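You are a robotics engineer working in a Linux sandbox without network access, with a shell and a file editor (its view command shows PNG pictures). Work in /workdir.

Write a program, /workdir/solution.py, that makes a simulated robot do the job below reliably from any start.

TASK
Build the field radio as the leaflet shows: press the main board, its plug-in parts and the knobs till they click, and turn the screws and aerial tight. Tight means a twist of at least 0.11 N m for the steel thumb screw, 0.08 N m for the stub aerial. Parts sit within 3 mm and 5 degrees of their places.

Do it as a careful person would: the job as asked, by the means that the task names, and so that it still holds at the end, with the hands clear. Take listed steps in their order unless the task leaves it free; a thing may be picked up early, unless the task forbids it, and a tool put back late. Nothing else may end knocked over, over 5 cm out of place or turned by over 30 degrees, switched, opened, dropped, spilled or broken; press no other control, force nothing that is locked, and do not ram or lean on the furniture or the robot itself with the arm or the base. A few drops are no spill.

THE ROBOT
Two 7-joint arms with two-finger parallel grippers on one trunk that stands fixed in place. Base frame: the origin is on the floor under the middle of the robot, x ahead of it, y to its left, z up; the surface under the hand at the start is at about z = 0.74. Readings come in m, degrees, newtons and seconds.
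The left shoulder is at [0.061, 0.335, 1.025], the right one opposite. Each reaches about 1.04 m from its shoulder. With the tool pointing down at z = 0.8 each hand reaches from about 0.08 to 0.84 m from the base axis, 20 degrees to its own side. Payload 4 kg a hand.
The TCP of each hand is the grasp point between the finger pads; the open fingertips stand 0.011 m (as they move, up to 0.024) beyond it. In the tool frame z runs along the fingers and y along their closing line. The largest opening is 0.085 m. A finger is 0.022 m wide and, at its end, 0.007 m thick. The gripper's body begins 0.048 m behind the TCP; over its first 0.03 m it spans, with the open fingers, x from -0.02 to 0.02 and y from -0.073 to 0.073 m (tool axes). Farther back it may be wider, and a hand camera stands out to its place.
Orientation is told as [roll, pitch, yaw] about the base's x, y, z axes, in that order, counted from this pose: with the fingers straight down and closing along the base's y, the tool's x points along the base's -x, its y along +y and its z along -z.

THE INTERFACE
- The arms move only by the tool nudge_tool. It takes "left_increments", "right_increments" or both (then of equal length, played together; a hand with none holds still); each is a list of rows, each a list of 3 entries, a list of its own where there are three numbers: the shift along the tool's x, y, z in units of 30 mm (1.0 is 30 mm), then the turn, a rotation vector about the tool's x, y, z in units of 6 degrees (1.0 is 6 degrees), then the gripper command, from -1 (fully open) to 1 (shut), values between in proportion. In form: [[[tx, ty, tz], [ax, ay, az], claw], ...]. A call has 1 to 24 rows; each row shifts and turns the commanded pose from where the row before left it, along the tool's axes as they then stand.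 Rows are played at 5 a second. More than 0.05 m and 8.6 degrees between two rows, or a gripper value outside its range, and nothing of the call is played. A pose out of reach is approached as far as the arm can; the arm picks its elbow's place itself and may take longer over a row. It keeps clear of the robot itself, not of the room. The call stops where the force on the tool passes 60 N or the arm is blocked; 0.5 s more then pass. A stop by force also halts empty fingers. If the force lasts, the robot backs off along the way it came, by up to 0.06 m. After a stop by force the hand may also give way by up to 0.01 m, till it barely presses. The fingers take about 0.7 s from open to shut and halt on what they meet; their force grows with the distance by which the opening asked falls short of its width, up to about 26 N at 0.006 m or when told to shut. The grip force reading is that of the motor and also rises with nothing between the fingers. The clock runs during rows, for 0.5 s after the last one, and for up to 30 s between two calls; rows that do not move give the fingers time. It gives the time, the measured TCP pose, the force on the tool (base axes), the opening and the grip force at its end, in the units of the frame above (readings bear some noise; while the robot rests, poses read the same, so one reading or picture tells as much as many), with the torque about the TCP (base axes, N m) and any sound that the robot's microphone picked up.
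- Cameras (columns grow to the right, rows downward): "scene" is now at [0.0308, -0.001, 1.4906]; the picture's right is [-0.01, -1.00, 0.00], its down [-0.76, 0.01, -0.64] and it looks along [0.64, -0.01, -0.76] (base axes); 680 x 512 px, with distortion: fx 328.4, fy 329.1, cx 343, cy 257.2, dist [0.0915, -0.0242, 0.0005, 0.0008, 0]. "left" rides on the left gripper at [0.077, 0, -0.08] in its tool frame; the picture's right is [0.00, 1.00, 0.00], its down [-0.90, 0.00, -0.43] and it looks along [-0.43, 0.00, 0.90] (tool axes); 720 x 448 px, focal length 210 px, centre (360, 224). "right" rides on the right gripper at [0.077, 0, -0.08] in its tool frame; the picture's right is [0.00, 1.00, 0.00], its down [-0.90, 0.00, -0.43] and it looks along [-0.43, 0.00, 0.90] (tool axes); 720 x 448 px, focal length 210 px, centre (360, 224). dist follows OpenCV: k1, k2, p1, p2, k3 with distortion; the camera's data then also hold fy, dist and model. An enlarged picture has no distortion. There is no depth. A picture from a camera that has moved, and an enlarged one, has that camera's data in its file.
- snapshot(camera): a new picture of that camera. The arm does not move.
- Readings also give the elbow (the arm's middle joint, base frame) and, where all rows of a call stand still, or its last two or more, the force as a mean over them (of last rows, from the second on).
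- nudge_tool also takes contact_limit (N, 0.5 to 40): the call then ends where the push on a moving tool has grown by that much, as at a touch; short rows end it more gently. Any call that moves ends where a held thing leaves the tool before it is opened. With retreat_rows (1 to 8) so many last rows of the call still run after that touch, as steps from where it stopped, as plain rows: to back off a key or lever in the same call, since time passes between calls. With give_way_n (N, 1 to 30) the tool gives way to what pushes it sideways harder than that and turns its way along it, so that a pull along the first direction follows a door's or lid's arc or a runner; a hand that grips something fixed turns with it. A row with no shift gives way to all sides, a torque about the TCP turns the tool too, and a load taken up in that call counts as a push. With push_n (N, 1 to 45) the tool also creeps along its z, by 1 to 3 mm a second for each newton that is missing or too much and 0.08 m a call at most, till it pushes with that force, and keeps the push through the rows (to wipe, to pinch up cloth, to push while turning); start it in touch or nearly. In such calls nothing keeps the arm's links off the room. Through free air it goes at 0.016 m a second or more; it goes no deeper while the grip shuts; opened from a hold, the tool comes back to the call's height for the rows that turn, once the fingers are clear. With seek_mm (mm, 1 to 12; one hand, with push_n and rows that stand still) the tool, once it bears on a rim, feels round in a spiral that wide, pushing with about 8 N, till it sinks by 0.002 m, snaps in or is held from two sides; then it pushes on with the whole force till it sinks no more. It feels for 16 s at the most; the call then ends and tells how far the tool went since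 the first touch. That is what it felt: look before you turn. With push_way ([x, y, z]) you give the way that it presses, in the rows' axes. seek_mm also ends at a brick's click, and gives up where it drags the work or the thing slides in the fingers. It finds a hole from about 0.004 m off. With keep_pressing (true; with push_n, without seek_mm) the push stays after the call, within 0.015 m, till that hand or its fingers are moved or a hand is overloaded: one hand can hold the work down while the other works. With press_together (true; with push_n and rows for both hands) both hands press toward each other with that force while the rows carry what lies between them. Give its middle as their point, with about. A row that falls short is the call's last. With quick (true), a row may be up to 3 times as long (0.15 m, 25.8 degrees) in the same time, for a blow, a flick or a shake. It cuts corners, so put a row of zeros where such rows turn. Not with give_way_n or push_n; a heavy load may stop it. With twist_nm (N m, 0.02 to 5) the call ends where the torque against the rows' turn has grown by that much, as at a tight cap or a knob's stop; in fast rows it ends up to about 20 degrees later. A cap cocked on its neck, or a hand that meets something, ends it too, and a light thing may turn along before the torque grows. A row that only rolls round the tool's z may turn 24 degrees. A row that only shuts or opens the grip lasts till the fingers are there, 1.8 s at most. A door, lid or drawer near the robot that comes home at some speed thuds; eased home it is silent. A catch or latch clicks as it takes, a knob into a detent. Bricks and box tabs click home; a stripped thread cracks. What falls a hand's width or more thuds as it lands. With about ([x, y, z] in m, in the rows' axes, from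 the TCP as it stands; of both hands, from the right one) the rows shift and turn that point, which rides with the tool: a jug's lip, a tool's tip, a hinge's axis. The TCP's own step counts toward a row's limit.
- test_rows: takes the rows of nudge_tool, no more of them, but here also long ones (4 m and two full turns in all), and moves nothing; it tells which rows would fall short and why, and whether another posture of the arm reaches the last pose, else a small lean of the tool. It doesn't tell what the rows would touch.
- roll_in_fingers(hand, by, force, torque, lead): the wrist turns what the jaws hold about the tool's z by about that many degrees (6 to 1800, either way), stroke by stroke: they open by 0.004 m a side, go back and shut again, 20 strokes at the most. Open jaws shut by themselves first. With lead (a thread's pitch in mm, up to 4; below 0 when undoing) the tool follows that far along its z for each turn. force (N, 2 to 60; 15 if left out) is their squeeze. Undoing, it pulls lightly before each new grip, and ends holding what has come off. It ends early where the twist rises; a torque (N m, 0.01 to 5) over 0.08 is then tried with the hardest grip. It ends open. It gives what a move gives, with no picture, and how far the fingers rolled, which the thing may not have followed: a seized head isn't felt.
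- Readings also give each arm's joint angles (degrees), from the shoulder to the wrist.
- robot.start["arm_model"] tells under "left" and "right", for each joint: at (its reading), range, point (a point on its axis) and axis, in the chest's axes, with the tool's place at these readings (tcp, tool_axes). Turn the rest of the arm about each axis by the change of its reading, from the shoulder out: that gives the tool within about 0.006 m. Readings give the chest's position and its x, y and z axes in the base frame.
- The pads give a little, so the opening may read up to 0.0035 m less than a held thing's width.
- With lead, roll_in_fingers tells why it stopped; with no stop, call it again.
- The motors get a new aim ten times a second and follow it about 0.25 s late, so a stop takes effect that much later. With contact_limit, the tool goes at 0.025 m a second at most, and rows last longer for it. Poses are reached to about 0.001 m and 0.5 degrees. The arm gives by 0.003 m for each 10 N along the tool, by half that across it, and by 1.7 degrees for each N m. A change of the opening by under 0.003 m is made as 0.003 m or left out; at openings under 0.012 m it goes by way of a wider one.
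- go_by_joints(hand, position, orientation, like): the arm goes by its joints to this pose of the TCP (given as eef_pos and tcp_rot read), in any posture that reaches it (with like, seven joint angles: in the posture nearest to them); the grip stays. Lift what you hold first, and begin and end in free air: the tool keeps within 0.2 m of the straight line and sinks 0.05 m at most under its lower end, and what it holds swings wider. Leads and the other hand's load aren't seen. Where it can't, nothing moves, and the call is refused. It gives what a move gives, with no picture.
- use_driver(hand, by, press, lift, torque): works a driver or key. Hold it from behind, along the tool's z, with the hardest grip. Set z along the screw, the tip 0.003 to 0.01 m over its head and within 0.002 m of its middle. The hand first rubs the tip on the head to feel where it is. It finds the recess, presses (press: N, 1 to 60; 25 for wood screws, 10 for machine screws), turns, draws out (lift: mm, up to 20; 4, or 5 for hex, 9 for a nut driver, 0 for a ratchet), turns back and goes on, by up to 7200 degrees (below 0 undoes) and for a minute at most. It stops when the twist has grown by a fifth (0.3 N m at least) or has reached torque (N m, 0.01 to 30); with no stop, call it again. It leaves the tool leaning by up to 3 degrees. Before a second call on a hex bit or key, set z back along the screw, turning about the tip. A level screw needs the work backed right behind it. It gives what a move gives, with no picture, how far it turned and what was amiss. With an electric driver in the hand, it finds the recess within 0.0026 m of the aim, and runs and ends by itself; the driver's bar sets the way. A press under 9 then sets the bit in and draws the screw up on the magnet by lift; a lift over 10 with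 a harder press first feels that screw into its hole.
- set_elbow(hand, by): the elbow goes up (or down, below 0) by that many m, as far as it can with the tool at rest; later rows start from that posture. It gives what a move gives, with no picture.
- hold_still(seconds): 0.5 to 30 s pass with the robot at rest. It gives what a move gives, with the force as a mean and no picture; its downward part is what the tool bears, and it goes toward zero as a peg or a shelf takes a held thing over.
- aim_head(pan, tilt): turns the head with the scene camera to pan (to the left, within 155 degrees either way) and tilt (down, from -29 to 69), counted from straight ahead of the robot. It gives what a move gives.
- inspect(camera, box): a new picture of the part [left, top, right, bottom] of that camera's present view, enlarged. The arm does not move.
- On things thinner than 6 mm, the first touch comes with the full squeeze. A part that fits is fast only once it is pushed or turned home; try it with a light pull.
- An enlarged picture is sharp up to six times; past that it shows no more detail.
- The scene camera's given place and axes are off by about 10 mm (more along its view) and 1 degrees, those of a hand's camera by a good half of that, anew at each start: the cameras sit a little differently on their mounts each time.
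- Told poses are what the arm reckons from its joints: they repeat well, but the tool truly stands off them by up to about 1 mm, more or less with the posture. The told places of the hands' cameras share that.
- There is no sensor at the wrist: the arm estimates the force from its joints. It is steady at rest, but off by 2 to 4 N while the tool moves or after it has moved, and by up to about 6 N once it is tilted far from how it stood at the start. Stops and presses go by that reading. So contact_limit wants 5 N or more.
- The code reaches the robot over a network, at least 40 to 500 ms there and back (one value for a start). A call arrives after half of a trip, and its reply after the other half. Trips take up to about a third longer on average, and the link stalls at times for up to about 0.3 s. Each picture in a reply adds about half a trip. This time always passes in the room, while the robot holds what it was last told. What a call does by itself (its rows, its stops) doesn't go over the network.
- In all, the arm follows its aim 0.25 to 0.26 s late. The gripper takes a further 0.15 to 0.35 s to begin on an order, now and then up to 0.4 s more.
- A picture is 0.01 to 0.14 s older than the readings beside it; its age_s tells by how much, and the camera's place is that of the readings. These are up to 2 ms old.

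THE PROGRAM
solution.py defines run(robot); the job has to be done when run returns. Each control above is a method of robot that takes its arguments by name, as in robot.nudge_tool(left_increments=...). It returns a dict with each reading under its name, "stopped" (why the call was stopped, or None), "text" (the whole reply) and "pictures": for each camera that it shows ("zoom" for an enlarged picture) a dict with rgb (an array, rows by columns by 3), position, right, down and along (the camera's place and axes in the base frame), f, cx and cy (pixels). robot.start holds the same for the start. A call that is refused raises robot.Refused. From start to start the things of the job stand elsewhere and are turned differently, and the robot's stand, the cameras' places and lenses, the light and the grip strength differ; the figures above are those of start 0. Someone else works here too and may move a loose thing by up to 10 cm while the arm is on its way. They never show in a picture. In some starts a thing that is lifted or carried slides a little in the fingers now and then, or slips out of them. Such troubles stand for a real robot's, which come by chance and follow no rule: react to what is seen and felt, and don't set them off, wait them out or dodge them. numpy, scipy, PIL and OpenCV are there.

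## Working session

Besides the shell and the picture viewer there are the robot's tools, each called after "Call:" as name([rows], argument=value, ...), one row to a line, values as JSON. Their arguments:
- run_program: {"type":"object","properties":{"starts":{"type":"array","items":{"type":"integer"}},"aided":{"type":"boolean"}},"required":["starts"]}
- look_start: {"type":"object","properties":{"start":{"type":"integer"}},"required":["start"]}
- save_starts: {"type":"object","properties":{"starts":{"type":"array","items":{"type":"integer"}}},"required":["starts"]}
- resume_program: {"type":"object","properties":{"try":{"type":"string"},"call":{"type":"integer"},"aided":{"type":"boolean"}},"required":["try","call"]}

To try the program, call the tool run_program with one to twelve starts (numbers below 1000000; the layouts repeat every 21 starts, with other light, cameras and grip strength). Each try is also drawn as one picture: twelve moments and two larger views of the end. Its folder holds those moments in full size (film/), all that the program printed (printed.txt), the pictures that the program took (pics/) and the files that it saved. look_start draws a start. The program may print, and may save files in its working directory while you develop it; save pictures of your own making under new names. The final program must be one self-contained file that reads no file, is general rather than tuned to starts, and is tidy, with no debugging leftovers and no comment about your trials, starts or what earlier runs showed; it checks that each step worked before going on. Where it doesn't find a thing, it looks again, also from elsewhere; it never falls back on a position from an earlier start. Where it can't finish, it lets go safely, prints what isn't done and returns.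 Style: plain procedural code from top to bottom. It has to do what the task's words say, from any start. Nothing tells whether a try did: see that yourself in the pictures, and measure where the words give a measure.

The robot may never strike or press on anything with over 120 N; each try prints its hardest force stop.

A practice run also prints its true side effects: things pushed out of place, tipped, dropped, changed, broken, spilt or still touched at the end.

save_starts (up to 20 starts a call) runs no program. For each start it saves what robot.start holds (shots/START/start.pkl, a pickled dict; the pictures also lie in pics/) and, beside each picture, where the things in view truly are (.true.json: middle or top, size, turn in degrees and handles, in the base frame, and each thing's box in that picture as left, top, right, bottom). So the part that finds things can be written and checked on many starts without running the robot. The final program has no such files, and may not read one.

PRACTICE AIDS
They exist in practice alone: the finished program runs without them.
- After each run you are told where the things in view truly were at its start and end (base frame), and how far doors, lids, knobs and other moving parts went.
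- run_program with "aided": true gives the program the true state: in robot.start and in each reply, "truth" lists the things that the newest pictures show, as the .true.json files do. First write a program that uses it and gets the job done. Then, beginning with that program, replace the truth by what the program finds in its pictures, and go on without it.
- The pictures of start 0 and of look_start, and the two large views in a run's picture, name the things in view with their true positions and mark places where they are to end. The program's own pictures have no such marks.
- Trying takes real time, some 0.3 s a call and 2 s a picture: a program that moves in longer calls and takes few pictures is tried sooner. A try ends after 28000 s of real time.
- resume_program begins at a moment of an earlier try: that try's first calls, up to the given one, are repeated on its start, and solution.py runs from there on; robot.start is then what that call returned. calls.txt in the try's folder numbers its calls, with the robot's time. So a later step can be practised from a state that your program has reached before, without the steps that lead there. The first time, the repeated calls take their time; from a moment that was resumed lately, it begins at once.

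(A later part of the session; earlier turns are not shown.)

```bash
cd /workdir && cat src/c_fit.py src/d_search.py src/d_world.py
```

```text
# ---------------------------------------------------------------- fitting models to pictures

def project(view, points):
    p = apply(inverse(view['pose']), points)
    return view['centre'] + view['f'] * p[..., :2] / np.maximum(p[..., 2:], 1)


def in_picture(view, uv, margin=0):
    h, w = view['image'].shape[:2]
    return (uv[..., 0] >= margin) & (uv[..., 0] < w - 1 - margin) & (uv[..., 1] >= margin) & (uv[..., 1] < h - 1 - margin)


def shown(view, uv):
    """Which of these pixels lie in the picture and are not masked."""
    result = in_picture(view, uv, 4)
    result[result] = view['mask'][tuple(uv[result].round().astype(int).T[::-1])] == 0
    return result


def match_edges(view, m, T, reach):
    """For the model's visible edge points, the likeliest edge in the picture within reach (mm) across them."""
    i = np.flatnonzero(visible_edges(m, apply(inverse(T), view['pose'][:3, 3])))
    points = apply(T, m['edges'][i, 0])
    uv = project(view, points)
    seen = shown(view, uv)
    i, points, uv = i[seen], points[seen], uv[seen]
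    if not len(i):
        return None
    scale = view['f'] / np.linalg.norm(points - view['pose'][:3, 3], axis=1).mean()
    along = project(view, points + 0.1 * m['edges'][i, 1] @ T[:3, :3].T) - uv
    length = np.linalg.norm(along, axis=1) / (0.1 * scale)
    along = unit(along)
    normal = along[:, ::-1] * [1, -1]
    reach = max(reach * scale, 2.0)
    steps = np.arange(-int(reach) - 2, int(reach) + 3)
    grid = uv[:, None, None] + steps[:, None, None] * normal[:, None, None] + np.array([-1.5, 0, 1.5])[:, None] * along[:, None, None]
    grid = grid.reshape(len(i), -1, 2).astype(np.float32)
    strips = cv2.remap(view['image'], grid[..., 0], grid[..., 1], cv2.INTER_LINEAR, borderMode=cv2.BORDER_REPLICATE)
    strips = strips.reshape(len(i), len(steps), 3, 3)
    profile = strips.mean(2)
    across = np.linalg.norm(profile[:, 2:] - profile[:, :-2], axis=2) / 2
    sideways = np.linalg.norm(strips[:, 1:-1, 2] - strips[:, 1:-1, 0], axis=2) / 3
    contrast = (across - sideways).clip(0) / (profile[:, 1:-1].mean(2) + 30)
    left, mid, right = across[:, :-2], across[:, 1:-1], across[:, 2:]
    strength = contrast[:, 1:-1] / (contrast[:, 1:-1] + 0.04) * ((mid >= left) & (mid > right))
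    k = (strength * np.exp(-0.5 * (steps[2:-2] / (0.7 * reach)) ** 2)).argmax(1)
    rows = np.arange(len(i))
    left, mid, right = left[rows, k], mid[rows, k], right[rows, k]
    offset = steps[2:-2][k] + (0.5 * (left - right) / np.minimum(left - 2 * mid + right, -1e-6)).clip(-1, 1)
    return {'index': i, 'normal': normal, 'target': uv + normal * offset[:, None], 'scale': scale,
            'offset': offset / scale, 'length': length, 'weight': strength[rows, k] ** 2 * length}


def edge_errors(view, m, T, match):
    uv = project(view, apply(T, m['edges'][match['index'], 0]))
    return np.sum((uv - match['target']) * match['normal'], 1) / match['scale']


def refine(views, m, T, spread, reaches, axes=np.eye(3)):
    """The pose near T whose edges fit the pictures best; spread says how far it may go along and about the axes."""
    frame, prior, x = pose(apply(T, m['middle']), axes), 1 / np.square(spread), np.zeros(6)

    def moved(x):
        return frame @ step_of(x) @ inverse(frame) @ T

    def errors(x, matches):
        return np.concatenate([edge_errors(view, m, moved(x), match) for view, match in matches])

    for reach in reaches:
        matches = [(view, match) for view in views if (match := match_edges(view, m, moved(x), reach))]
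        if not matches:
            break
        e = errors(x, matches)
        J = np.stack([(errors(x + d, matches) - e) / 0.01 for d in 0.01 * np.eye(6)], 1)
        weight, dx = np.concatenate([match['weight'] for _, match in matches]), np.zeros(6)
        for width in (0.6, 0.4, 0.3, 0.25):
            w = weight / (1 + ((e + J @ dx) / (width * reach)) ** 2) ** 2 / reach ** 2
            dx = -np.linalg.solve(J.T @ (J * w[:, None]) + np.diag(prior), J.T @ (w * e) + prior * x)
        x = x + dx
    return moved(x)


def support(views, m, T, reach=0.5):
    """The share of the model's visible edges that the pictures bear out."""
    matches = [match for view in views if (match := match_edges(view, m, T, reach))]
    found = sum(np.sum(match['length'] * (match['weight'] > 0.1 * match['length'])
                       * (np.abs(match['offset']) < max(0.7 * reach, 1.2 / match['scale']))) for match in matches)
    return found / max(sum(match['length'].sum() for match in matches), 1)


# ---------------------------------------------------------------- colours

# Log red and log blue over green, counted from the mat's; the least share of that tint that glare leaves;
# its spread; and the range of log brightness against the surroundings.
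NEUTRAL = np.array([0.12, -0.06], np.float32)
COLOURS = {'mat': (0, 0, 1, 0.025, -0.9, 0.4), 'wood': (0.28, -0.37, 0.6, 0.045, -0.8, 0.5),
           'black': (0.12, -0.06, 1, 0.08, -3, -0.6), 'hole': (0.05, -0.1, 1, 0.15, -3, -0.5),
           'metal': (0.12, -0.06, 1, 0.05, -0.6, 1.5), 'steel': (0.12, -0.06, 1, 0.06, -1.3, 1.5), 'grey': (0.12, -0.06, 1, 0.06, -1, 0.5),
           'olive': (0.05, -0.33, 0.6, 0.04, -1.2, 0.3), 'screen': (0.03, -0.3, 0.3, 0.04, -0.3, 0.6),
           'green': (-0.42, -0.48, 0.3, 0.07, -0.8, 0.6), 'blue': (-0.35, 0.6, 0.3, 0.11, -1.5, 0.3),
           'purple': (0.52, 0.66, 0.3, 0.1, -1.6, 0.3), 'red': (1.3, -0.2, 0.2, 0.1, -1.4, 0.4),
           'orange': (0.76, -0.8, 0.5, 0.12, -1.2, 0.6), 'brass': (0.43, -0.85, 0.5, 0.1, -0.8, 0.7)}
MATERIALS = list(COLOURS)


def tints(rgb):
    level = np.log(rgb + np.float32(12))
    return level[..., ::2] - level[..., 1:2]


def mat_tint(rgb):
    """The tint that this camera gives the pale blue mat."""
    found, usual = tints(rgb[::2, ::2][rgb[::2, ::2].min(2) > 50]), np.array([-0.08, -0.01], np.float32)
    for width in (0.09, 0.06, 0.04, 0.03):
        near = np.linalg.norm(found - usual, axis=1) < width
        usual = np.median(found[near], axis=0) if near.any() else usual
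    return usual


def surroundings(rgb, scale):
    """The brightness round each pixel."""
    small = cv2.resize(rgb.mean(2).astype(np.uint8), None, fx=0.3 / scale, fy=0.3 / scale, interpolation=cv2.INTER_AREA)
    return cv2.resize(cv2.medianBlur(cv2.copyMakeBorder(small, *[13] * 4, cv2.BORDER_REFLECT), 27)[13:-13, 13:-13], rgb.shape[1::-1])


def colour_maps(rgb, around, cast, materials):
    """For each material, how much each pixel speaks for it rather than for the bare bench."""
    tint, brightness = tints(rgb) - cast - NEUTRAL, np.log((rgb.mean(2) + 12) / (around + 12))

    def likeness(name):
        red, blue, least, spread, darkest, brightest = COLOURS[name]
        pure = np.float32((red, blue)) - NEUTRAL
        share = np.clip(tint @ pure / (pure @ pure + 1e-9), least, 1.4)
        off = np.square(tint - share[..., None] * pure).sum(2) / spread ** 2
        return np.exp(-0.5 * (off + np.square((brightness - brightness.clip(darkest, brightest)) / 0.2)))

    bench = {name: 3 * likeness(name) for name in ('mat', 'wood')}
    maps = []
    for name in materials:
        other = sum(likely for ground, likely in bench.items() if ground != name)
        mirrored = 0.6 if name in ('metal', 'steel') else 0.2
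        maps.append(np.log((likeness(name) + mirrored * other) / (other + 0.2) + 1e-6).clip(-1.5, 1.5))
    return maps


# ---------------------------------------------------------------- searching pictures for models

def sphere(count):
    z = 1 - (2 * np.arange(count) + 1) / count
    a = np.arange(count) * np.pi * (3 - np.sqrt(5))
    return np.c_[np.sqrt(1 - z ** 2) * np.cos(a), np.sqrt(1 - z ** 2) * np.sin(a), z]


SIGHTS = sphere(300)
BINS = 8


def grid(*axes):
    return np.stack(np.meshgrid(*axes, indexing='ij'), -1).reshape(-1, len(axes)).astype(float)


def span(half, step):
    return step * np.arange(-round(half / step), round(half / step) + 1)


def spread_over(weights, count):
    return np.searchsorted(np.cumsum(weights), (np.arange(count) + 0.5) / count * np.sum(weights))


def aspect(m, sight):
    """What a model shows from one side: points, the way a line runs at each, the map that speaks for it, and its weight."""
    if sight not in m['aspects']:
        eye = m['middle'] + 270 * SIGHTS[sight]
        point, tangent = m['edges'][visible_edges(m, eye), :2].transpose(1, 0, 2)
        across = np.cross(tangent, SIGHTS[sight])
        inside = [hidden_by(m, p + 3 * (p - eye), eye) for p in (point + unit(across), point - unit(across))]
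        outward = unit(across) * (1.0 * inside[1] - inside[0])[:, None]
        lengths = m['spacing'] * np.linalg.norm(across, axis=1)
        outline = lengths * (inside[0] != inside[1])
        lengths = outline + (lengths - outline) * min(1, 0.8 * outline.sum() / (np.sum(lengths - outline) + 1))
        areas = visible_faces(m, eye) * (2 * m['spacing']) ** 2
        ribs = areas * m['ribbed']
        count = int(np.clip(1.6 * m['size'].max(), 44, 300))
        i, j, k, n = spread_over(lengths, count), spread_over(ribs, 12), spread_over(outline, count // 2), spread_over(areas, count)
        colour = np.unique(m['materials'], return_inverse=True)[1]
        parts = [(point[i], tangent[i], 0, lengths.sum() / len(i)),
                 (m['faces'][j, 0], Z, BINS, 3 * ribs.sum() / np.sqrt(areas.sum()) / len(j)),
                 (point[k] + 3 * outward[k], 0, 2 * BINS, 0.4 * outline.sum() / len(k)),
                 (m['dots'], 0, 2 * BINS + 1, 6.0 * ~hidden_by(m, m['dots'], eye) * (SIGHTS[sight, 2] > 0.3)),
                 (m['faces'][n, 0], 0, 2 * BINS + 2 + colour[n], 3 * np.sqrt(areas.sum()) / count)]
        columns = [(p, np.zeros_like(p) + way, np.zeros(len(p), int) + layer, np.zeros(len(p), np.float32) + np.float32(weight))
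                   for p, way, layer, weight in parts]
        m['aspects'][sight] = [np.concatenate(column) for column in zip(*columns)]
    return m['aspects'][sight]


def blank(view, solids, T, margin=0.0):
    """Marks the pixels that these solids cover as telling nothing."""
    for s in solids:
        outline = cv2.convexHull(project(view, apply(T, s['hull'].points)).clip(-9999, 9999).round().astype(np.int32))
        cv2.fillConvexPoly(view['mask'], outline, 1)
        cv2.polylines(view['mask'], [outline], True, 1, int(2 * margin) + 1)


def scale_at(view, point):
    """Pixels per mm."""
    return view['f'] / max(apply(inverse(view['pose']), point)[2], 30)


def edge_maps(image, width):
    """For each of some directions, how clear an edge runs within width pixels; then the same for a grain of many lines."""
    gx, gy = (cv2.Sobel(cv2.GaussianBlur(image, (0, 0), 0.6), -1, *d, scale=1 / 8) for d in ((1, 0), (0, 1)))
    xx, xy, yy = (np.einsum('ijk,ijk->ij', a, b) for a, b in ((gx, gx), (gx, gy), (gy, gy)))
    a = np.arange(BINS, dtype=np.float32)[:, None, None] * np.float32(np.pi / BINS)
    across = np.sqrt((yy * np.cos(a) ** 2 - xy * np.sin(2 * a) + xx * np.sin(a) ** 2).clip(0))
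    contrast = np.square((across - np.roll(across, BINS // 2, 0)).clip(0) / (image.mean(2) + 30))
    disc = cv2.getStructuringElement(cv2.MORPH_ELLIPSE, (width, width))
    maps = [cv2.dilate(c / (c + 0.05 ** 2), disc) for c in contrast]
    grain = [cv2.blur(c / (c + 0.02 ** 2), (7, 7)) for c in contrast]
    return [e - 0.2 - 0.5 * cv2.blur(e, (3 * width + 8,) * 2) for e in maps] + [(3 * g - 0.5).clip(max=1) for g in grain]


def dot_map(image, scale, width):
    """How clear a small round spot lies within width pixels."""
    level = np.log(cv2.GaussianBlur(image.mean(2), (0, 0), 0.55 * scale) + 30)
    xx, xy, yy = (cv2.Sobel(level, -1, *d, scale=scale ** 2 / 4) for d in ((2, 0), (1, 1), (0, 2)))
    weaker = np.square((np.abs(xx + yy) / 2 - np.hypot((xx - yy) / 2, xy)).clip(0))
    return cv2.dilate(weaker / (weaker + 0.05 ** 2), np.ones((width, width))) - 0.3


def corner_map(image):
    """Where edges of several directions meet, as they do on things but not in the wood's grain."""
    level = np.log(cv2.GaussianBlur(image, (0, 0), 0.6) + 30)
    gx, gy = (cv2.Sobel(level, -1, *d, scale=1 / 8) for d in ((1, 0), (0, 1)))
    xx, xy, yy = (cv2.GaussianBlur(np.sum(a * b, 2), (0, 0), 4) for a, b in ((gx, gx), (gx, gy), (gy, gy)))
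    weaker = np.sqrt(((xx + yy) / 2 - np.hypot((xx - yy) / 2, xy)).clip(0))
    return (weaker / 0.025 - 0.5).clip(-0.5, 1.5)


def window(view, corner, size, zoom):
    """Part of a picture, made smaller: its colours, the brightness round them, and which pixels tell something."""
    layers = np.dstack([view['rgb'], view['around']])
    (left, top), (w, h) = corner, np.round(size / zoom).astype(int)
    place = np.float32([[1, 0, -left], [0, 1, -top]])
    part = cv2.resize(cv2.warpAffine(layers, place, (w, h), flags=cv2.INTER_NEAREST, borderMode=cv2.BORDER_REPLICATE),
                      tuple(size), interpolation=cv2.INTER_AREA).astype(np.float32)
    mask = cv2.warpAffine(view['mask'], place, (w, h), flags=cv2.INTER_NEAREST, borderValue=1)
    return np.ascontiguousarray(part[..., :3]), part[..., 3], cv2.resize(mask, tuple(size)) == 0


def oddness(m, poses):
    """From 0 where a model lies in a way that is usual for it, to 1 far from any such way."""
    tilt = angle_between(poses[:, :3, 2], Z)
    return (np.abs(tilt[:, None] - m['usual']).min(1) / 45).clip(max=1)


def scores(views, m, poses, offsets=np.zeros((1, 3)), slack=0.5):
    """How well each of the poses, moved by each of the offsets, accounts for the pictures, within some slack (mm)."""
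    total = np.zeros((len(poses), len(offsets)), np.float32)
    middle = apply(poses, m['middle']).mean(0)
    for view in views:
        zoom = min(1.0, max(2.0 if m['ribbed'].any() else 1.0, 1 / slack) / scale_at(view, middle))
        sights, which = np.unique((unit(apply(inverse(poses), view['pose'][:3, 3]) - m['middle']) @ SIGHTS.T).argmax(1), return_inverse=True)
        points, ways, layers, weights = (np.array(a)[which] for a in zip(*(aspect(m, sight) for sight in sights)))
        uv = project(view, apply(poses, points))
        along = project(view, apply(poses, points + ways)) - uv
        layers = layers + np.round(np.arctan2(along[..., 1], along[..., 0]) / np.pi * BINS).astype(int) % BINS
        moves = np.round((project(view, middle + offsets) - project(view, middle)) * zoom).astype(int)
        margin = (np.abs(moves).max() + 8) / zoom
        uv = uv.clip(-margin, np.add(view['mask'].shape[::-1], margin))
        corner = np.floor(uv.min((0, 1)) - margin)
        w, h = size = np.ceil((uv.max((0, 1)) + margin - corner) * zoom).astype(int)
        rgb, around, telling = window(view, corner, size, zoom)
        scale = zoom * scale_at(view, middle)
        width = 2 * round(slack * scale) + 1
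        colours = colour_maps(rgb, around, view['cast'], np.unique(m['materials']))
        halo = -np.max(colours, 0).clip(0)
        maps = (np.array(edge_maps(rgb, width) + [halo, dot_map(rgb, scale, width)] + colours, np.float32) * telling).ravel()
        u, v = np.moveaxis(((uv - corner + 0.5) * zoom).astype(int), -1, 0)
        cells = (layers * h + v) * w + u
        steps, which = np.unique(moves @ (1, w), return_inverse=True)
        total += np.stack([np.einsum('ij,ij->i', maps.take(cells + step), weights) for step in steps], 1)[:, which]
    return total / len(views) * (1 - 0.15 * oddness(m, poses))[:, None]


def apart(m, A, poses):
    """How far a model's corners lie apart at two poses, on average, after allowing for its symmetry."""
    points = m['corners'][::1 + len(m['corners']) // 12]
    twins = apply(A @ spin(np.arange(m['fold']) * 360 / m['fold']), points)
    return np.linalg.norm(apply(poses, points)[..., None, :, :] - twins, axis=-1).mean(-1).min(-1)


def best_of(views, m, poses, offsets, slack, count, distinct):
    """The best few poses of a search, no two of them alike."""
    table = scores(views, m, poses, offsets, slack)
    i, j = np.unravel_index(np.argsort(-table, axis=None)[:60 * count], table.shape)
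    found, kept = pose(offsets[j]) @ poses[i], []
    while len(found) and len(kept) < count:
        kept.append(found[0])
        found = found[apart(m, found[0], found) > distinct]
    return np.array(kept)


def polish(views, m, poses, spread):
    """Fits the model from each of the poses; gives the best fit and its score."""
    fits = np.array([refine(views, m, T, spread, (1.6, 1, 0.6)) for T in poses])
    merit = np.mean([scores([view], m, fits, grid(span(1, 0.5), span(1, 0.5), [0])).max(1) for view in views], 0)
    return fits[merit.argmax()], merit.max()


def attitudes(m, upright=False):
    """Every way the model may lie, evenly spaced, with its middle over the origin and its lowest point on z = 0."""
    ups = grid(*[range(-2, 3)] * 3)
    ups = unit(ups[(np.abs(ups).max(1) == 2) & (np.degrees(np.arctan2(ups[:, 1], ups[:, 0])) % 360 < 360 / m['fold'])])
    if m['fold'] == ROUND:
        ups = apply(turn(np.outer(np.arange(0, 181, 15), Y)), Z)
    yaws = np.arange(0, 360, 15 if m['size'][0] < 100 else 3)
    poses = (spin(yaws)[:, None] @ swing(Z[None] if upright else ups, Z) @ pose(-m['middle'])).reshape(-1, 4, 4)
    return pose(-np.outer(apply(poses, m['corners'])[..., 2].min(1), Z)) @ poses


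def views_of(views, point, count=2):
    """The views that show the surroundings of a point best, all from one hand."""
    def worth(view):
        return shown(view, project(view, point + grid(span(16, 8), span(16, 8), [0]))).sum() * scale_at(view, point) ** 0.1

    ranked = [view for view in sorted(views, key=worth, reverse=True) if worth(view) > 8]
    return [view for view in ranked if view['hand'] == ranked[0]['hand']][:count]


def plan_view(views, material, height, lowest=-1.5, cell=2.0):
    """From above: how much each place at this height looks like a material; 0 where it wasn't seen."""
    corner, size = PLAN_CORNER, (PLAN_SIZE[0] // 2, PLAN_SIZE[1] // 2)
    total, seen = np.zeros((2, *size), np.float32)
    ground = np.array([(0, 0), (0, 100), (100, 0), (100, 100)], np.float32)
    for view in views:
        if 'colours' not in view:
            zoom = min(1.0, 0.8 / view['scale'])
            rgb, around, _ = window(view, (0, 0), np.round(np.multiply(view['mask'].shape[::-1], zoom)).astype(int), zoom)
            view['colours'] = dict(zip(MATERIALS, np.float16(colour_maps(rgb, around, view['cast'], MATERIALS))))
            view['colours']['corners'] = corner_map(rgb)
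        likely = cv2.resize(np.float32(view['colours'][material]).clip(lowest), view['mask'].shape[::-1])
        near = view['pose'][:3, 3] + view['pose'][:3, 2] * 100
        spots = ground + np.float32((near[:2] - corner) / cell - 50)
        uv = project(view, np.c_[corner + cell * spots, np.full(4, height)])
        to_plan = cv2.getPerspectiveTransform(np.float32(uv), spots[:, ::-1].copy())
        telling = np.float32(view['mask'] == 0)
        total += cv2.warpPerspective(likely * telling, to_plan, size[::-1])
        seen += cv2.warpPerspective(telling, to_plan, size[::-1])
    return total / np.maximum(seen, 1)


def peaks(plan, width, count, least=0.1):
    """The cells where a plan, evened out over some width, is highest."""
    even = cv2.GaussianBlur(plan.clip(0), (0, 0), width / 3)
    top = np.argwhere((even == cv2.dilate(even, np.ones((int(width) | 1,) * 2, np.uint8))) & (even > least))
    return top[np.argsort(-even[tuple(top.T)])[:count]]


def home_in(views, m, T, reach):
    """The pose of a large upright thing that stands within reach (mm) of T, and its score."""
    for step in (reach / 7, max(1.0, reach / 20), 1.0):
        ray = unit(T[:3, 3] - views[0]['pose'][:3, 3])
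        poses = (pose(np.outer(span(min(8 * step, 20), min(2 * step, 5)), ray))[:, None] @ T @ spin(span(1.8 * step, 0.6 * step))).reshape(-1, 4, 4)
        found = best_of(views, m, poses, grid(span(7 * step, step), span(7 * step, step), [0]), step, 4, 2)
        T = found[0]
    return polish(views, m, found, (3, 3, 5, 2, 2, 2))


# ---------------------------------------------------------------- the relief: how high things stand, per square mm

TABLE = 740
PLAN_CORNER = np.array([250, -800])
PLAN_SIZE = (850, 1750)


def cells_of(points):
    cell = (np.asarray(points)[..., :2] - PLAN_CORNER + 0.5).astype(int)
    return cell[..., 0].clip(0, PLAN_SIZE[0] - 1), cell[..., 1].clip(0, PLAN_SIZE[1] - 1)


def clearance(relief, points):
    """How far the lowest of the points stays above the relief."""
    return (points[..., 2] - relief[cells_of(points)]).min(-1)


def upright_crossing(planes, xy):
    """The heights between which plumb lines run inside a convex shape."""
    slope = np.where(np.abs(planes[:, 2]) < 1e-6, 1e-6, planes[:, 2])
    z = -(xy @ planes[:, :2].T + planes[:, 3]) / slope
    return np.where(slope < 0, z, -np.inf).max(1), np.where(slope > 0, z, np.inf).min(1)


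def imprint(m, T):
    """The cells under a model, with the height of its top over each."""
    parts = []
    for s, (outer, inner, _, _) in zip(m['solids'], m['shapes']):
        corners = apply(T, s['hull'].points)[:, :2]
        xy = grid(*(np.arange(np.floor(low), high + 1) for low, high in zip(corners.min(0), corners.max(0))))
        bottom, top = upright_crossing(outer @ inverse(T) - (0, 0, 0, 0.3), xy)
        if inner is not None:
            floor, rim = upright_crossing(inner @ inverse(T) + (0, 0, 0, 0.2), xy)
            top = np.where((floor < rim) & (rim > top - 0.7), floor - 0.6, top)
        parts.append(np.c_[xy, top][top > bottom])
    points = np.vstack(parts)
    return cells_of(points), points[:, 2].astype(np.float32) - 0.3


def new_thing(kind, T):
    thing = {'kind': kind, 'model': MODELS[kind], 'done': False}
    put(thing, T)
    return thing


def put(thing, T):
    """Notes where a thing is; None while it is in a hand or lost."""
    thing['pose'] = T
    thing['imprint'] = None if T is None else imprint(thing['model'], T)


def middle_of(thing):
    return apply(thing['pose'], thing['model']['middle'])


def standing(job, *but):
    return [thing for thing in job['things'] if thing['pose'] is not None and not any(thing is other for other in but)]


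def named(job, kind):
    return [thing for thing in job['things'] if thing['kind'] == kind]


def relief_of(job, *but):
    relief = job['ground'].copy()
    for thing in standing(job, *but):
        np.maximum.at(relief, *thing['imprint'])
    return relief


def padded(relief, by):
    return cv2.dilate(relief, cv2.getStructuringElement(cv2.MORPH_ELLIPSE, (2 * by + 1,) * 2))


def update_relief(job):
    job['padded relief'] = padded(relief_of(job), 12)
```

```bash
cd /workdir && cat src/e_robot.py src/f_scene.py
```

```text
# ---------------------------------------------------------------- the arms

HANDS = ('left', 'right')
DOWN = turn((0, 180, 0))
SHOULDER = {'left': np.array([60, 330, 1025]), 'right': np.array([60, -330, 1025])}
UPPER_ARM, FOREARM, WRIST = 420.8, 314.3, 309.5
REACH = 730
PARKED = {'left': shift(330, 520, 1050) @ spin(190) @ DOWN, 'right': shift(330, -520, 1050) @ spin(170) @ DOWN}


class Trouble(Exception):
    """A step did not work out; it may be tried again."""


def call(job, name, **arguments):
    try:
        reply = getattr(job['robot'], name)(**arguments)
    except job['robot'].Refused as refusal:
        raise Trouble(f'{name} was refused: {refusal}') from None
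    trace(job, name, arguments, reply) #dev
    if 'left_eef_pos' in reply:
        job['now'] = reply
    return reply


def tool_of(job, hand):
    now = job['now']
    axes = Rotation.from_euler('xyz', now[f'{hand}_tcp_rot'], degrees=True).as_matrix()
    return pose(1000 * np.array(now[f'{hand}_eef_pos']), axes) @ DOWN


def opening_of(job, hand):
    return 1000 * job['now'][f'{hand}_gripper_width']


def force_of(job, hand):
    return np.array(job['now'][f'{hand}_contact_force'])


def lean_of(T):
    """How far the tool is tilted from pointing down."""
    return angle_between(T[..., :3, 2], -Z)


def arm_of(hand, T):
    """From the shoulder to the middle of the wrist."""
    return T[..., :3, 3] - WRIST * T[..., :3, 2] - SHOULDER[hand]


def roll_of(hand, T):
    """About what the last joint reads at a tool pose."""
    ahead = arm_of(hand, T) * (1, 1, 0)
    across, along = np.sum(ahead * T[..., :3, 1], -1), np.sum(ahead * T[..., :3, 0], -1)
    return -np.sign(SHOULDER[hand][1]) * np.degrees(np.arctan2(across, along))


def in_reach(hand, T, spare=0.0):
    arm = arm_of(hand, T)
    length = np.linalg.norm(arm, axis=-1)
    slope = np.degrees(np.arccos(np.clip((length ** 2 + FOREARM ** 2 - UPPER_ARM ** 2) / (2 * length * FOREARM), -1, 1)))
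    bend = angle_between(arm, T[..., :3, 2]) - 0.6 * slope
    return ((length < REACH - spare) & (length > 320) & (arm[..., 0] > 150) & (bend < 110)
            & (np.abs(roll_of(hand, T)) < 155))


def drawn_in(hand, path):
    """A path moved toward the shoulder where it is out of reach."""
    arm = arm_of(hand, path)
    excess = np.linalg.norm(arm[:, :2], axis=1) - np.sqrt(REACH ** 2 - arm[:, 2] ** 2)
    return pose(-unit(arm * (1, 1, 0)) * excess.clip(0)[:, None]) @ path


def straight(A, B, step=48.0, angle=8.4):
    """Evenly spaced poses from A (left out) to B."""
    distance, turned = gap(A, B)
    count = max(1, int(np.ceil(max(distance / step, turned / angle))))
    s = np.arange(1, count + 1)[:, None] / count
    return pose(A[:3, 3] + s * (B[:3, 3] - A[:3, 3]), (A @ turn(s * rotvec_of(inverse(A) @ B)))[:, :3, :3])


def rows_of(job, hand, path):
    poses = np.concatenate([[tool_of(job, hand)], path])
    steps = inverse(poses[:-1]) @ poses[1:]
    return [[(move / 30).tolist(), (rotvec / 6).tolist(), job['claw'][hand]]
            for move, rotvec in zip(steps[:, :3, 3], rotvec_of(steps))]


def play(job, hand, path, **options):
    rows = rows_of(job, hand, path)
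    for i in range(0, len(rows), 24):
        reply = call(job, 'nudge_tool', **{f'{hand}_increments': rows[i:i + 24]}, **options)
        if reply['stopped']:
            break
    return reply


def move(job, hand, B, step=48.0, **options):
    return play(job, hand, straight(tool_of(job, hand), B, step), **options)


def stay(job, hand, rows=1, **options):
    return play(job, hand, [tool_of(job, hand)] * rows, **options)


def set_claw(job, hand, opening):
    job['claw'][hand] = float(np.clip(1 - opening / 42.5, -1, 1))


def grip(job, hand, opening):
    set_claw(job, hand, opening)
    return stay(job, hand)


def feasible(job, hand, path):
    picks = np.unique(np.linspace(0, len(path) - 1, 24).round().astype(int))
    return 'every row' in call(job, 'test_rows', **{f'{hand}_increments': rows_of(job, hand, path[picks])})['text']


def crossings(job, hand, A, B):
    """Ways from A to B that move the wrist in a line, one for each sense of turning; the likelier comes first."""
    tilts = [rotvec_of(swing(-Z, T[:3, 2])) for T in (A, B)]
    yaws = [rotvec_of(turn(-tilt) @ T @ DOWN)[2] for tilt, T in zip(tilts, (A, B))]
    short = wrapped(yaws[1] - yaws[0])
    ways = []
    for sweep in (short, short - np.copysign(360, short)):
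        s = np.linspace(0, 1, 61)[:, None]
        axes = (turn(tilts[0] + s * (tilts[1] - tilts[0])) @ spin(yaws[0] + s[:, 0] * sweep) @ DOWN)[:, :3, :3]
        wrists = [apply(T, -WRIST * Z) for T in (A, B)]
        position = wrists[0] + s * (wrists[1] - wrists[0]) + WRIST * axes[:, :, 2]
        position[:, 2] = A[2, 3] + s[:, 0] * (B[2, 3] - A[2, 3])
        way = pose(position, axes)
        rolls = np.unwrap(roll_of(hand, way), period=360)
        ways.append((abs(rolls[-1] - rolls[0] + job['now'][f'{hand}_joint angles'][6]), way))
    return [way for _, way in sorted(ways, key=lambda item: item[0])]


def headroom(job, hand, tools):
    """How far the hand and its load stay above everything at these poses."""
    points = np.vstack([p[::3] for p in gripper_points(round(max(opening_of(job, hand), 42.5 * (1 - job['claw'][hand]))))])
    if job['held'][hand]:
        thing, held = job['held'][hand]
        points = np.vstack([points, apply(held, thing['model']['edges'][::5, 0])])
    return clearance(job['padded relief'], apply(tools, points))


def lifted_clear(job, hand, way):
    """A way raised so that the hand and its load pass over everything."""
    heights = way[:, 2, 3] + np.maximum(0, 15 - headroom(job, hand, way))
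    heights = np.minimum(np.maximum.accumulate(heights), np.maximum.accumulate(heights[::-1])[::-1])
    raised = way.copy()
    raised[:, 2, 3] = heights
    return np.concatenate([straight(way[0], raised[0], 4), raised[1:], straight(raised[-1], way[-1], 4)])


def paced(A, path):
    """As few poses of a path as the limits of a row allow."""
    poses = np.concatenate([[A], path])
    distance, angle = gap(poses[:-1], poses[1:])
    bends = angle_between(*(np.diff(poses[i:len(poses) - 1 + i, :3, 3], axis=0) + 1e-6 for i in (0, 1)))
    corners = np.r_[(bends > 35) & (np.minimum(distance[:-1], distance[1:]) > 1), True]
    kept, last = [], A
    for i, T in enumerate(path):
        if corners[i] or np.any(np.greater(gap(last, path[i + 1]), (48, 8.4))):
            kept.extend(straight(last, T))
            last = T
    return np.array(kept)


def travel(job, hand, B):
    """Takes the tool to a pose, over whatever lies between."""
    for _ in range(2):
        A = tool_of(job, hand)
        for way in crossings(job, hand, A, B):
            path = paced(A, drawn_in(hand, lifted_clear(job, hand, way)))
            if feasible(job, hand, path):
                play(job, hand, path)
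                break
        else:
            change_posture(job, hand, B)
        if np.all(np.less(gap(tool_of(job, hand), B), (15, 3))):
            return
    job['beyond'][hand].append(B)
    raise Trouble(f'the {hand} arm did not get where it should')


def change_posture(job, hand, B):
    """Goes by the joints, well above the bench, where rows alone cannot."""
    A, above = drawn_in(hand, np.array([shift(z=max(0, 960 - T[2, 3])) @ T for T in (tool_of(job, hand), B)]))
    move(job, hand, A)
    call(job, 'go_by_joints', hand=hand, position=(above[:3, 3] / 1000).tolist(),
         orientation=Rotation.from_matrix((above @ DOWN)[:3, :3]).as_euler('xyz', degrees=True).tolist())


def take_turn(job, hand):
    """Gets the other arm out of the way."""
    other = HANDS[1 - HANDS.index(hand)]
    if gap(tool_of(job, other), PARKED[other])[0] > 30:
        travel(job, other, PARKED[other])


# ---------------------------------------------------------------- the hand cameras

def camera_pose(picture):
    u, _, vt = np.linalg.svd(np.stack([picture['right'], picture['down'], picture['along']], 1))
    return pose(1000 * np.array(picture['position']), u @ vt)


def wide_view(job, hand, T):
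    """The geometry of the hand camera's whole picture with the tool at T."""
    lens = job['lens'][hand]
    return {'pose': T @ lens['told'] @ lens['error'], 'f': lens['f'], 'centre': lens['centre']}


def view_of(job, hand, shot, point):
    """A picture of what lies round a point, made ready for searching and fitting."""
    told, lens = camera_pose(shot), job['lens'][hand]
    view = {'hand': hand, 'told': told, 'pose': told @ lens['error'], 'f': shot['f'], 'cast': lens['cast'],
            'centre': np.array([shot['cx'], shot['cy']]) - 0.5, 'rgb': shot['rgb'],
            'image': cv2.GaussianBlur(shot['rgb'].astype(np.float32), (0, 0), 0.8),
            'tool': tool_of(job, hand), 'opening': opening_of(job, hand), 'load': job['held'][hand]}
    view['scale'] = scale_at(view, point)
    view['around'] = surroundings(view['rgb'], view['scale'])
    mask_fingers(view)
    return view


def mask_fingers(view):
    view['mask'] = np.zeros(view['rgb'].shape[:2], np.uint8)
    blank(view, pad_solids(view['opening']) + finger_solids(view['opening']), view['tool'], view['f'] / 120)


def picture(job, hand, points):
    """A view enlarged as far as it can be with all these points in it."""
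    size = job['lens'][hand]['size']
    uv = project(wide_view(job, hand, tool_of(job, hand)), points)
    half = size / 2 * np.clip((np.ptp(uv, axis=0) / size).max(), 1 / 6, 1)
    middle = np.clip((uv.min(0) + uv.max(0)) / 2, half, size - half)
    corners = [int(c) for c in np.r_[middle - half, middle + half].round()]
    return view_of(job, hand, call(job, 'inspect', camera=hand, box=corners)['pictures']['zoom'], points.mean(0))


TILTS = [np.zeros(3)] + [tilt * apply(spin(way), X) for tilt in (15, 30, 45, 60) for way in range(0, 360, 45)]
ATTITUDES = np.array([turn(tilt) @ spin(yaw) @ DOWN for tilt in TILTS for yaw in range(0, 360, 30)])


def look_pose(job, hand, eye, points, roll):
    """The handiest tool pose that puts the camera at the eye and shows the points ahead of the fingers, and its cost."""
    camera = job['lens'][hand]['told']
    T = pose(eye - apply(ATTITUDES, camera[:3, 3])) @ ATTITUDES
    seen = apply(inverse(T @ camera), points)
    across, down = np.moveaxis(seen[..., :2] / np.maximum(seen[..., 2:], 1), -1, 0)
    shown = (np.abs(across).max(1) < 1.3) & (down.min(1) > -1.0) & (down.max(1) < 0.45)
    cost = np.abs(roll_of(hand, T) - roll) / 60 + lean_of(T) / 40 + 2 * np.hypot(across.mean(1), down.mean(1))
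    hand_points = np.vstack([p[::3] for p in gripper_points(85)])
    for i in sorted(np.flatnonzero(shown & in_reach(hand, T, 3)), key=cost.__getitem__):
        if clearance(job['padded relief'], apply(T[i], hand_points)) > 15:
            return T[i], cost[i]
    return None, np.inf


def look(job, hand, eyes, points, roll=None):
    """A view of the points from the best of the (eye, cost) pairs, or None where the hand gets to none."""
    roll = job['now'][f'{hand}_joint angles'][6] if roll is None else roll
    options = [(*look_pose(job, hand, eye, points, roll), extra) for eye, extra in eyes]
    T = min(options, key=lambda option: option[1] + option[2])[0]
    if T is None:
        return None
    take_turn(job, hand)
    set_claw(job, hand, 85)
    travel(job, hand, T)
    return picture(job, hand, points)


def new_job(robot):
    job = {'robot': robot, 'now': robot.start, 'claw': dict.fromkeys(HANDS, -1.0), 'held': dict.fromkeys(HANDS),
           'beyond': {hand: [] for hand in HANDS}, 'lens': {}, 'things': [], 'ground': np.full(PLAN_SIZE, TABLE + 150, np.float32)}
    update_relief(job)
    for hand in HANDS:
        first = robot.start['pictures'][hand]
        job['lens'][hand] = {'told': inverse(tool_of(job, hand)) @ camera_pose(first), 'error': pose(), 'f': first['f'],
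                             'centre': np.array([first['cx'], first['cy']]), 'size': np.array(first['rgb'].shape[1::-1]),
                             'cast': mat_tint(first['rgb'])}
    return job


# ---------------------------------------------------------------- finding the things

HOLDERS = [f'{kind} holder' for kind in ('tuner', 'processor', 'display', 'crystal', 'buzzer')]
COUNTS = {'screw': 4, 'knob': 3}
UPRIGHT = ['case', 'lid', 'board', 'bar', 'aerial'] + HOLDERS

# Things are sought group by group, the most striking first; each shows itself by these materials, over this width.
GROUPS = [{'lid': (['olive'], 150)}, {'board': (['green'], 90)}, {'bar': (['black'], 120)},
          {'battery': (['orange', 'corners'], 45), 'display': (['screen', 'purple'], 35), 'processor': (['blue'], 35), 'tuner': (['red'], 30)},
          dict.fromkeys(HOLDERS, (['black', 'corners'], 22)), dict.fromkeys(['knob', 'buzzer', 'aerial'], (['black', 'corners'], 22)),
          {'shield': (['metal', 'corners'], 40), 'screw': (['metal', 'corners'], 22), 'crystal': (['metal', 'corners'], 22)}]
SIGNS = {'case': (['olive'], 150), **{kind: signs for group in GROUPS for kind, signs in group.items()}}

# What each thing scores in clear view.
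CLEAR = {'case': 700, 'lid': 600, 'board': 500, 'bar': 350, 'battery': 200, 'display': 190, 'processor': 190, 'tuner': 130, 'knob': 130,
         'buzzer': 95, 'aerial': 150, 'shield': 180, 'screw': 125, 'crystal': 75, **dict.fromkeys(HOLDERS, 180)}


def halved(plan):
    return plan[::2, ::2]


def find_mat(views):
    """Roughly where the mat lies, or None."""
    blue = np.uint8(plan_view(views, 'mat', TABLE + 12) > 0.3)
    blue = cv2.morphologyEx(cv2.morphologyEx(blue, cv2.MORPH_OPEN, np.ones((3, 3))), cv2.MORPH_CLOSE, np.ones((25, 25)))
    outlines = cv2.findContours(blue, cv2.RETR_EXTERNAL, cv2.CHAIN_APPROX_SIMPLE)[0]
    if not outlines:
        return None
    corners = PLAN_CORNER + 2 * cv2.boxPoints(cv2.minAreaRect(max(outlines, key=cv2.contourArea)))[:, ::-1]
    short, long = sorted(np.diff(corners[:3], axis=0), key=np.linalg.norm)
    if np.abs(np.linalg.norm([long, short], axis=1) - MODELS['mat']['size'][:2]).max() > 50:
        return None
    return shift(*corners.mean(0), TABLE + 12) @ spin(np.degrees(np.arctan2(long[1], long[0])) % 180 - 180)


def lay_ground(job, views, mat):
    """The table with the mat on it; whatever else hides the table behind the mat's front edge counts as tall."""
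    ground = np.full(PLAN_SIZE, mat[2, 3] - 12, np.float32)
    cells, heights = imprint(MODELS['mat'], mat)
    ground[cells] = heights
    bare = np.uint8(cv2.blur(plan_view(views, 'wood', TABLE), (3, 3)) > -0.3) | halved(padded(ground, 12) > mat[2, 3] - 6)
    bare = cv2.morphologyEx(bare, cv2.MORPH_OPEN, np.ones((5, 5)))
    bare |= cv2.erode(cv2.dilate(bare, np.ones((33, 33))), np.ones((65, 65)))
    behind = np.arange(PLAN_SIZE[0])[:, None] - cells[0].min()
    tall = (cv2.resize(bare, PLAN_SIZE[::-1], interpolation=cv2.INTER_NEAREST) == 0) & (behind > 50)
    ground[tall] += 300
    job['bench'] = ~tall & (behind > -70)
    job['ground'], job['mat'] = ground, mat
    update_relief(job)


def spots_for(job, views, kind, count, area=True):
    """Places that look as if this kind of thing might lie there."""
    materials, width = SIGNS[kind]
    level = job['mat'][2, 3] + (20 if kind in ('case', 'lid', 'board') else 8)
    free = halved(job['bench'] & area & (padded(relief_of(job) - job['ground'], 1) < 1))
    plan = np.mean([plan_view(views, name, level, 0) for name in materials], 0) * free
    return [np.r_[PLAN_CORNER + 2 * cell, level] for cell in peaks(plan, width / 2, count, 0.08)]


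def fit_at(job, views, kind, spot):
    """The way a thing of this kind would best lie near a spot, with its score."""
    m, seen = MODELS[kind], views_of(views, spot, 4 if kind in ('lid', 'board', 'bar') else 2)
    if not seen:
        return None, -np.inf
    poses = attitudes(m, kind in UPRIGHT)[:1 if kind == 'aerial' else None]
    floors = job['ground'][cells_of(spot + grid(span(20, 10), span(20, 10), [0]))].clip(max=job['mat'][2, 3])
    if m['size'][0] > 100:
        poses = shift(*spot[:2], floors.max() + 10 * (kind in ('lid', 'board'))) @ poses
        return home_in(seen, m, best_of(seen, m, poses, grid(span(40, 5), span(40, 5), [0]), 4, 1, 0)[0], 14)
    around = span(max(9, 0.36 * m['size'].max()), 3)
    offsets = grid(around, around, [np.ptp(floors)] if kind in UPRIGHT else np.arange(0, np.ptp(floors) + 7, 5.9))
    rough = best_of(seen, m, shift(*spot[:2], floors.min()) @ poses, offsets, 1.5, 8, 2.5)
    if kind in UPRIGHT:
        return polish(seen, m, rough, (3, 3, 1, 1, 1, 8))
    poses = (rough[:, None] @ about(turn(grid(*[span(9, 9)] * 3)), m['middle'])).reshape(-1, 4, 4)
    return polish(seen, m, best_of(seen, m, poses, grid(*[span(3, 1.5)] * 3), 0.8, 5, 1.5), (3, 3, 3, 10, 10, 10))


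def overlaps(job, kind, T):
    """Whether a thing at this pose would share its room with another one."""
    points = apply(T, MODELS[kind]['faces'][:, 0])
    for thing in standing(job):
        local = apply(inverse(thing['pose']), points)
        near = local[np.all(np.abs(local - thing['model']['middle']) < thing['model']['size'] / 2 + 1, axis=1)]
        if len(near) > 0.1 * len(points) and thing['kind'] not in ('case', 'bar'):
            if np.sum(depth_in(planes_of(ConvexHull(thing['model']['corners'])), near) > -0.5) > 0.15 * len(points):
                return True
    return False


def lost(job, kind):
    held = [load[0] for load in job['held'].values() if load]
    return [thing for thing in named(job, kind) if thing['pose'] is None and not any(thing is other for other in held)]


def missing(job, kind):
    return COUNTS.get(kind, 1) - len(named(job, kind)) + len(lost(job, kind))


def note(job, kind, T):
    if not lost(job, kind):
        job['things'].append(new_thing(kind, None))
    thing = lost(job, kind)[0]
    put(thing, T)
    return thing


def locate(job, views, area=True):
    """Finds in the views those things whose places aren't known."""
    for view in views:
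        mask_fingers(view)
        for thing in standing(job):
            blank(view, thing['model']['solids'], thing['pose'])
    for least in (0.6, 0.4):
        for group in GROUPS:
            kinds = [kind for kind in group if missing(job, kind)]
            found, spots = [], {}
            for kind in kinds:
                alike = sum(missing(job, other) for other in kinds if SIGNS[other] == SIGNS[kind])
                key = str(SIGNS[kind])
                spots[key] = spots[key] if key in spots else spots_for(job, views, kind, alike + (4 if least > 0.5 else 8) + alike // 2, area)
                found += [(*fit_at(job, views, kind, spot), kind) for spot in spots[key]]
            for T, score, kind in sorted(found, key=lambda item: -item[1] / CLEAR[item[2]]):
                if score > least * CLEAR[kind] and missing(job, kind) and not overlaps(job, kind, T):
                    note(job, kind, T)['score'] = score
                    for view in views:
                        blank(view, MODELS[kind]['solids'], T)
            job['dbg'] = job.get('dbg', []) + found #dev
    update_relief(job)


# ---------------------------------------------------------------- calibrating the hand cameras on the case

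MOUNT_SPREAD = np.array([4, 4, 6, 0.5, 0.5, 0.5])
ARM_SPREAD = np.array([0.5, 0.5, 0.5, 0.1, 0.1, 0.1])
CASE_POINTS = box(200, 100, 3, 36)
PAD_POINTS = box(22, 85, -20, 8)


def sighting(view, T, points):
    """Where a view shows these points of a fitted model, and how finely."""
    return project(view, apply(T, points)), scale_at(view, T[:3, 3])


def mount_from(views, sightings, case, fingers=None):
    """The camera's mounting error and the case's pose that agree best with the sightings of the case and the pads."""
    def misfit(x):
        error, T, slips = step_of(x[:6]), case @ shift(*x[6:9]) @ spin(x[9]), x[10:].reshape(-1, 6)
        parts = [x[:6] / MOUNT_SPREAD, [(T[2, 3] - TABLE - 12) / 3], np.ravel(slips / ARM_SPREAD)]
        for view, slip, (uv, scale) in zip(views, slips, sightings):
            truly = view['tool'] @ step_of(slip) @ inverse(view['tool']) @ view['told'] @ error
            parts.append(np.ravel(project({**view, 'pose': truly}, apply(T, CASE_POINTS)) - uv) / scale / 0.25)
        if fingers:
            view, (uv, scale) = fingers
            parts.append(np.ravel(project({**view, 'pose': view['told'] @ error}, apply(view['tool'], PAD_POINTS)) - uv) / scale / 0.2)
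        return np.concatenate(parts)

    x = least_squares(misfit, np.zeros(10 + 6 * len(views)), loss='soft_l1').x
    return step_of(x[:6]), case @ shift(*x[6:9]) @ spin(x[9])


def calibrate(views, fingers, case):
    """The mounting error of a hand's camera and the pose of the case, from views of the case and one of the open pads."""
    sightings = [sighting(view, home_in([view], MODELS['case'], case, 28)[0], CASE_POINTS) for view in views]
    error, case = mount_from(views, sightings, case)
    fingers = {**fingers, 'pose': fingers['told'] @ error, 'mask': np.zeros_like(fingers['mask'])}
    pads, tool = model(pad_solids(fingers['opening'])), fingers['tool']
    ray = unit(tool[:3, 3] - fingers['pose'][:3, 3])
    poses = (pose(np.outer(span(3, 0.75), ray))[:, None] @ tool @ spin(span(1.5, 0.5))).reshape(-1, 4, 4)
    rough = best_of([fingers], pads, poses, grid(span(4, 0.5), span(4, 0.5), [0]) @ fingers['pose'][:3, :3].T, 0.4, 5, 0.8)
    fits = [refine([fingers], pads, T, (1, 1, 1, 0.5, 0.5, 0.5), (0.6, 0.4, 0.4)) for T in rough]
    fit = max(fits, key=lambda T: support([fingers], pads, T, reach=0.4))
    return mount_from(views, sightings, case, (fingers, sighting(fingers, fit, PAD_POINTS)))


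# ---------------------------------------------------------------- the survey

def wide_picture(job, hand, shot=None):
    shot = shot or call(job, 'snapshot', camera=hand)['pictures'][hand]
    return view_of(job, hand, shot, np.r_[camera_pose(shot)[:2, 3], TABLE])


def aim(job, hand, eye, tilt):
    """Puts the camera at the eye, with the fingers behind it and pointing ahead by some tilt."""
    axes = turn((0, -tilt, 0)) @ spin(180) @ DOWN
    take_turn(job, hand)
    set_claw(job, hand, 85)
    travel(job, hand, drawn_in(hand, (pose(eye - apply(axes, job['lens'][hand]['told'][:3, 3])) @ axes)[None])[0])


def find_case(job):
    """Maps the bench and finds the case on it, roughly."""
    views = [wide_picture(job, hand, job['now']['pictures'][hand]) for hand in HANDS]
    for side in (100, 300, 0, None):
        mat = find_mat(views)
        if mat is not None:
            lay_ground(job, views, mat)
            fits = [fit_at(job, [view], 'case', spot) for view in views for spot in spots_for(job, [view], 'case', 3)]
            T, score = max(fits, key=lambda fit: fit[1], default=(None, 0))
            keep('find_case', views, fits=fits) #dev
            if score > 0.4 * CLEAR['case']:
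                return views, T
        if side is None:
            raise Trouble('the case is not to be seen')
        views = []
        for hand in HANDS:
            aim(job, hand, (520, np.sign(SHOULDER[hand][1]) * side, 1150), 35)
            views.append(wide_picture(job, hand))


def calibrate_on(job, hand, case):
    """Learns how a hand's camera is mounted by viewing the case from three sides; gives the case's pose."""
    middle, points = case[:3, 3], apply(case, box(230, 130, 0, 40))
    eyes = [(middle + apply(spin(way), (away, 0, 215)), away / 100) for way in range(0, 360, 45) for away in (90, 160, 240)]
    views = [look(job, hand, eyes, points, roll) for roll in (100, -100)]
    aim(job, hand, middle + (-140, 50 * np.sign(SHOULDER[hand][1]), 260), 32)
    views = [picture(job, hand, points)] + [view for view in views if view]
    fingers = picture(job, hand, apply(tool_of(job, hand), box(30, 110, -35, 20)))
    case = max((home_in(views[:1], MODELS['case'], case @ spin(way), 28) for way in (0, 180)), key=lambda fit: fit[1])[0]
    job['lens'][hand]['error'], case = calibrate(views, fingers, case)
    keep('calibrate', views + [fingers], case=case, error=job['lens'][hand]['error']) #dev
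    return case


def strips(job, hand, lanes):
    """Close views, from two sides, of lanes across the mat."""
    views = []
    for ahead, tilt, order in ((-180, 35, lanes), (40, 8, lanes[::-1])):
        for y in order:
            middle = np.array([job['mat'][0, 3], y, job['mat'][2, 3]])
            aim(job, hand, middle + (ahead, 0, 285), tilt)
            views += [picture(job, hand, middle + box(165, 310, 0, 0, x)) for x in (-150, 5, 160)]
    return views


def lanes_for(job, hand, lanes=None):
    lanes = job['mat'][1, 3] + np.array([405, 135, -135, -405]) if lanes is None else lanes
    return [y for y in lanes if (y > 0) == (hand == 'left')]


def look_again(job, lanes=None):
    """Looks for whatever is missing, along some lanes or all of them."""
    views = [view for hand in HANDS for view in strips(job, hand, lanes_for(job, hand, lanes))]
    locate(job, views)
    keep('look_again', views) #dev


def survey(job):
    wide, case = find_case(job)
    radio = note(job, 'case', case)
    job['ground'] = np.maximum(job['ground'], TABLE + 100)
    update_relief(job)
    views = []
    for hand in HANDS:
        put(radio, calibrate_on(job, hand, radio['pose']))
        wide.append(wide_picture(job, hand))
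        views += strips(job, hand, lanes_for(job, hand))
    mat = job['mat']
    mat[2, 3] = radio['pose'][2, 3]
    mat = home_in(wide[-1:], MODELS['mat'], mat, 14)[0]
    lay_ground(job, wide[-2:] + views, shift(*mat[:2, 3], radio['pose'][2, 3]) @ spin(rotvec_of(mat)[2]))
    radio['done'] = True
    locate(job, views)
    keep('survey', wide + views, mat=job['mat']) #dev
```

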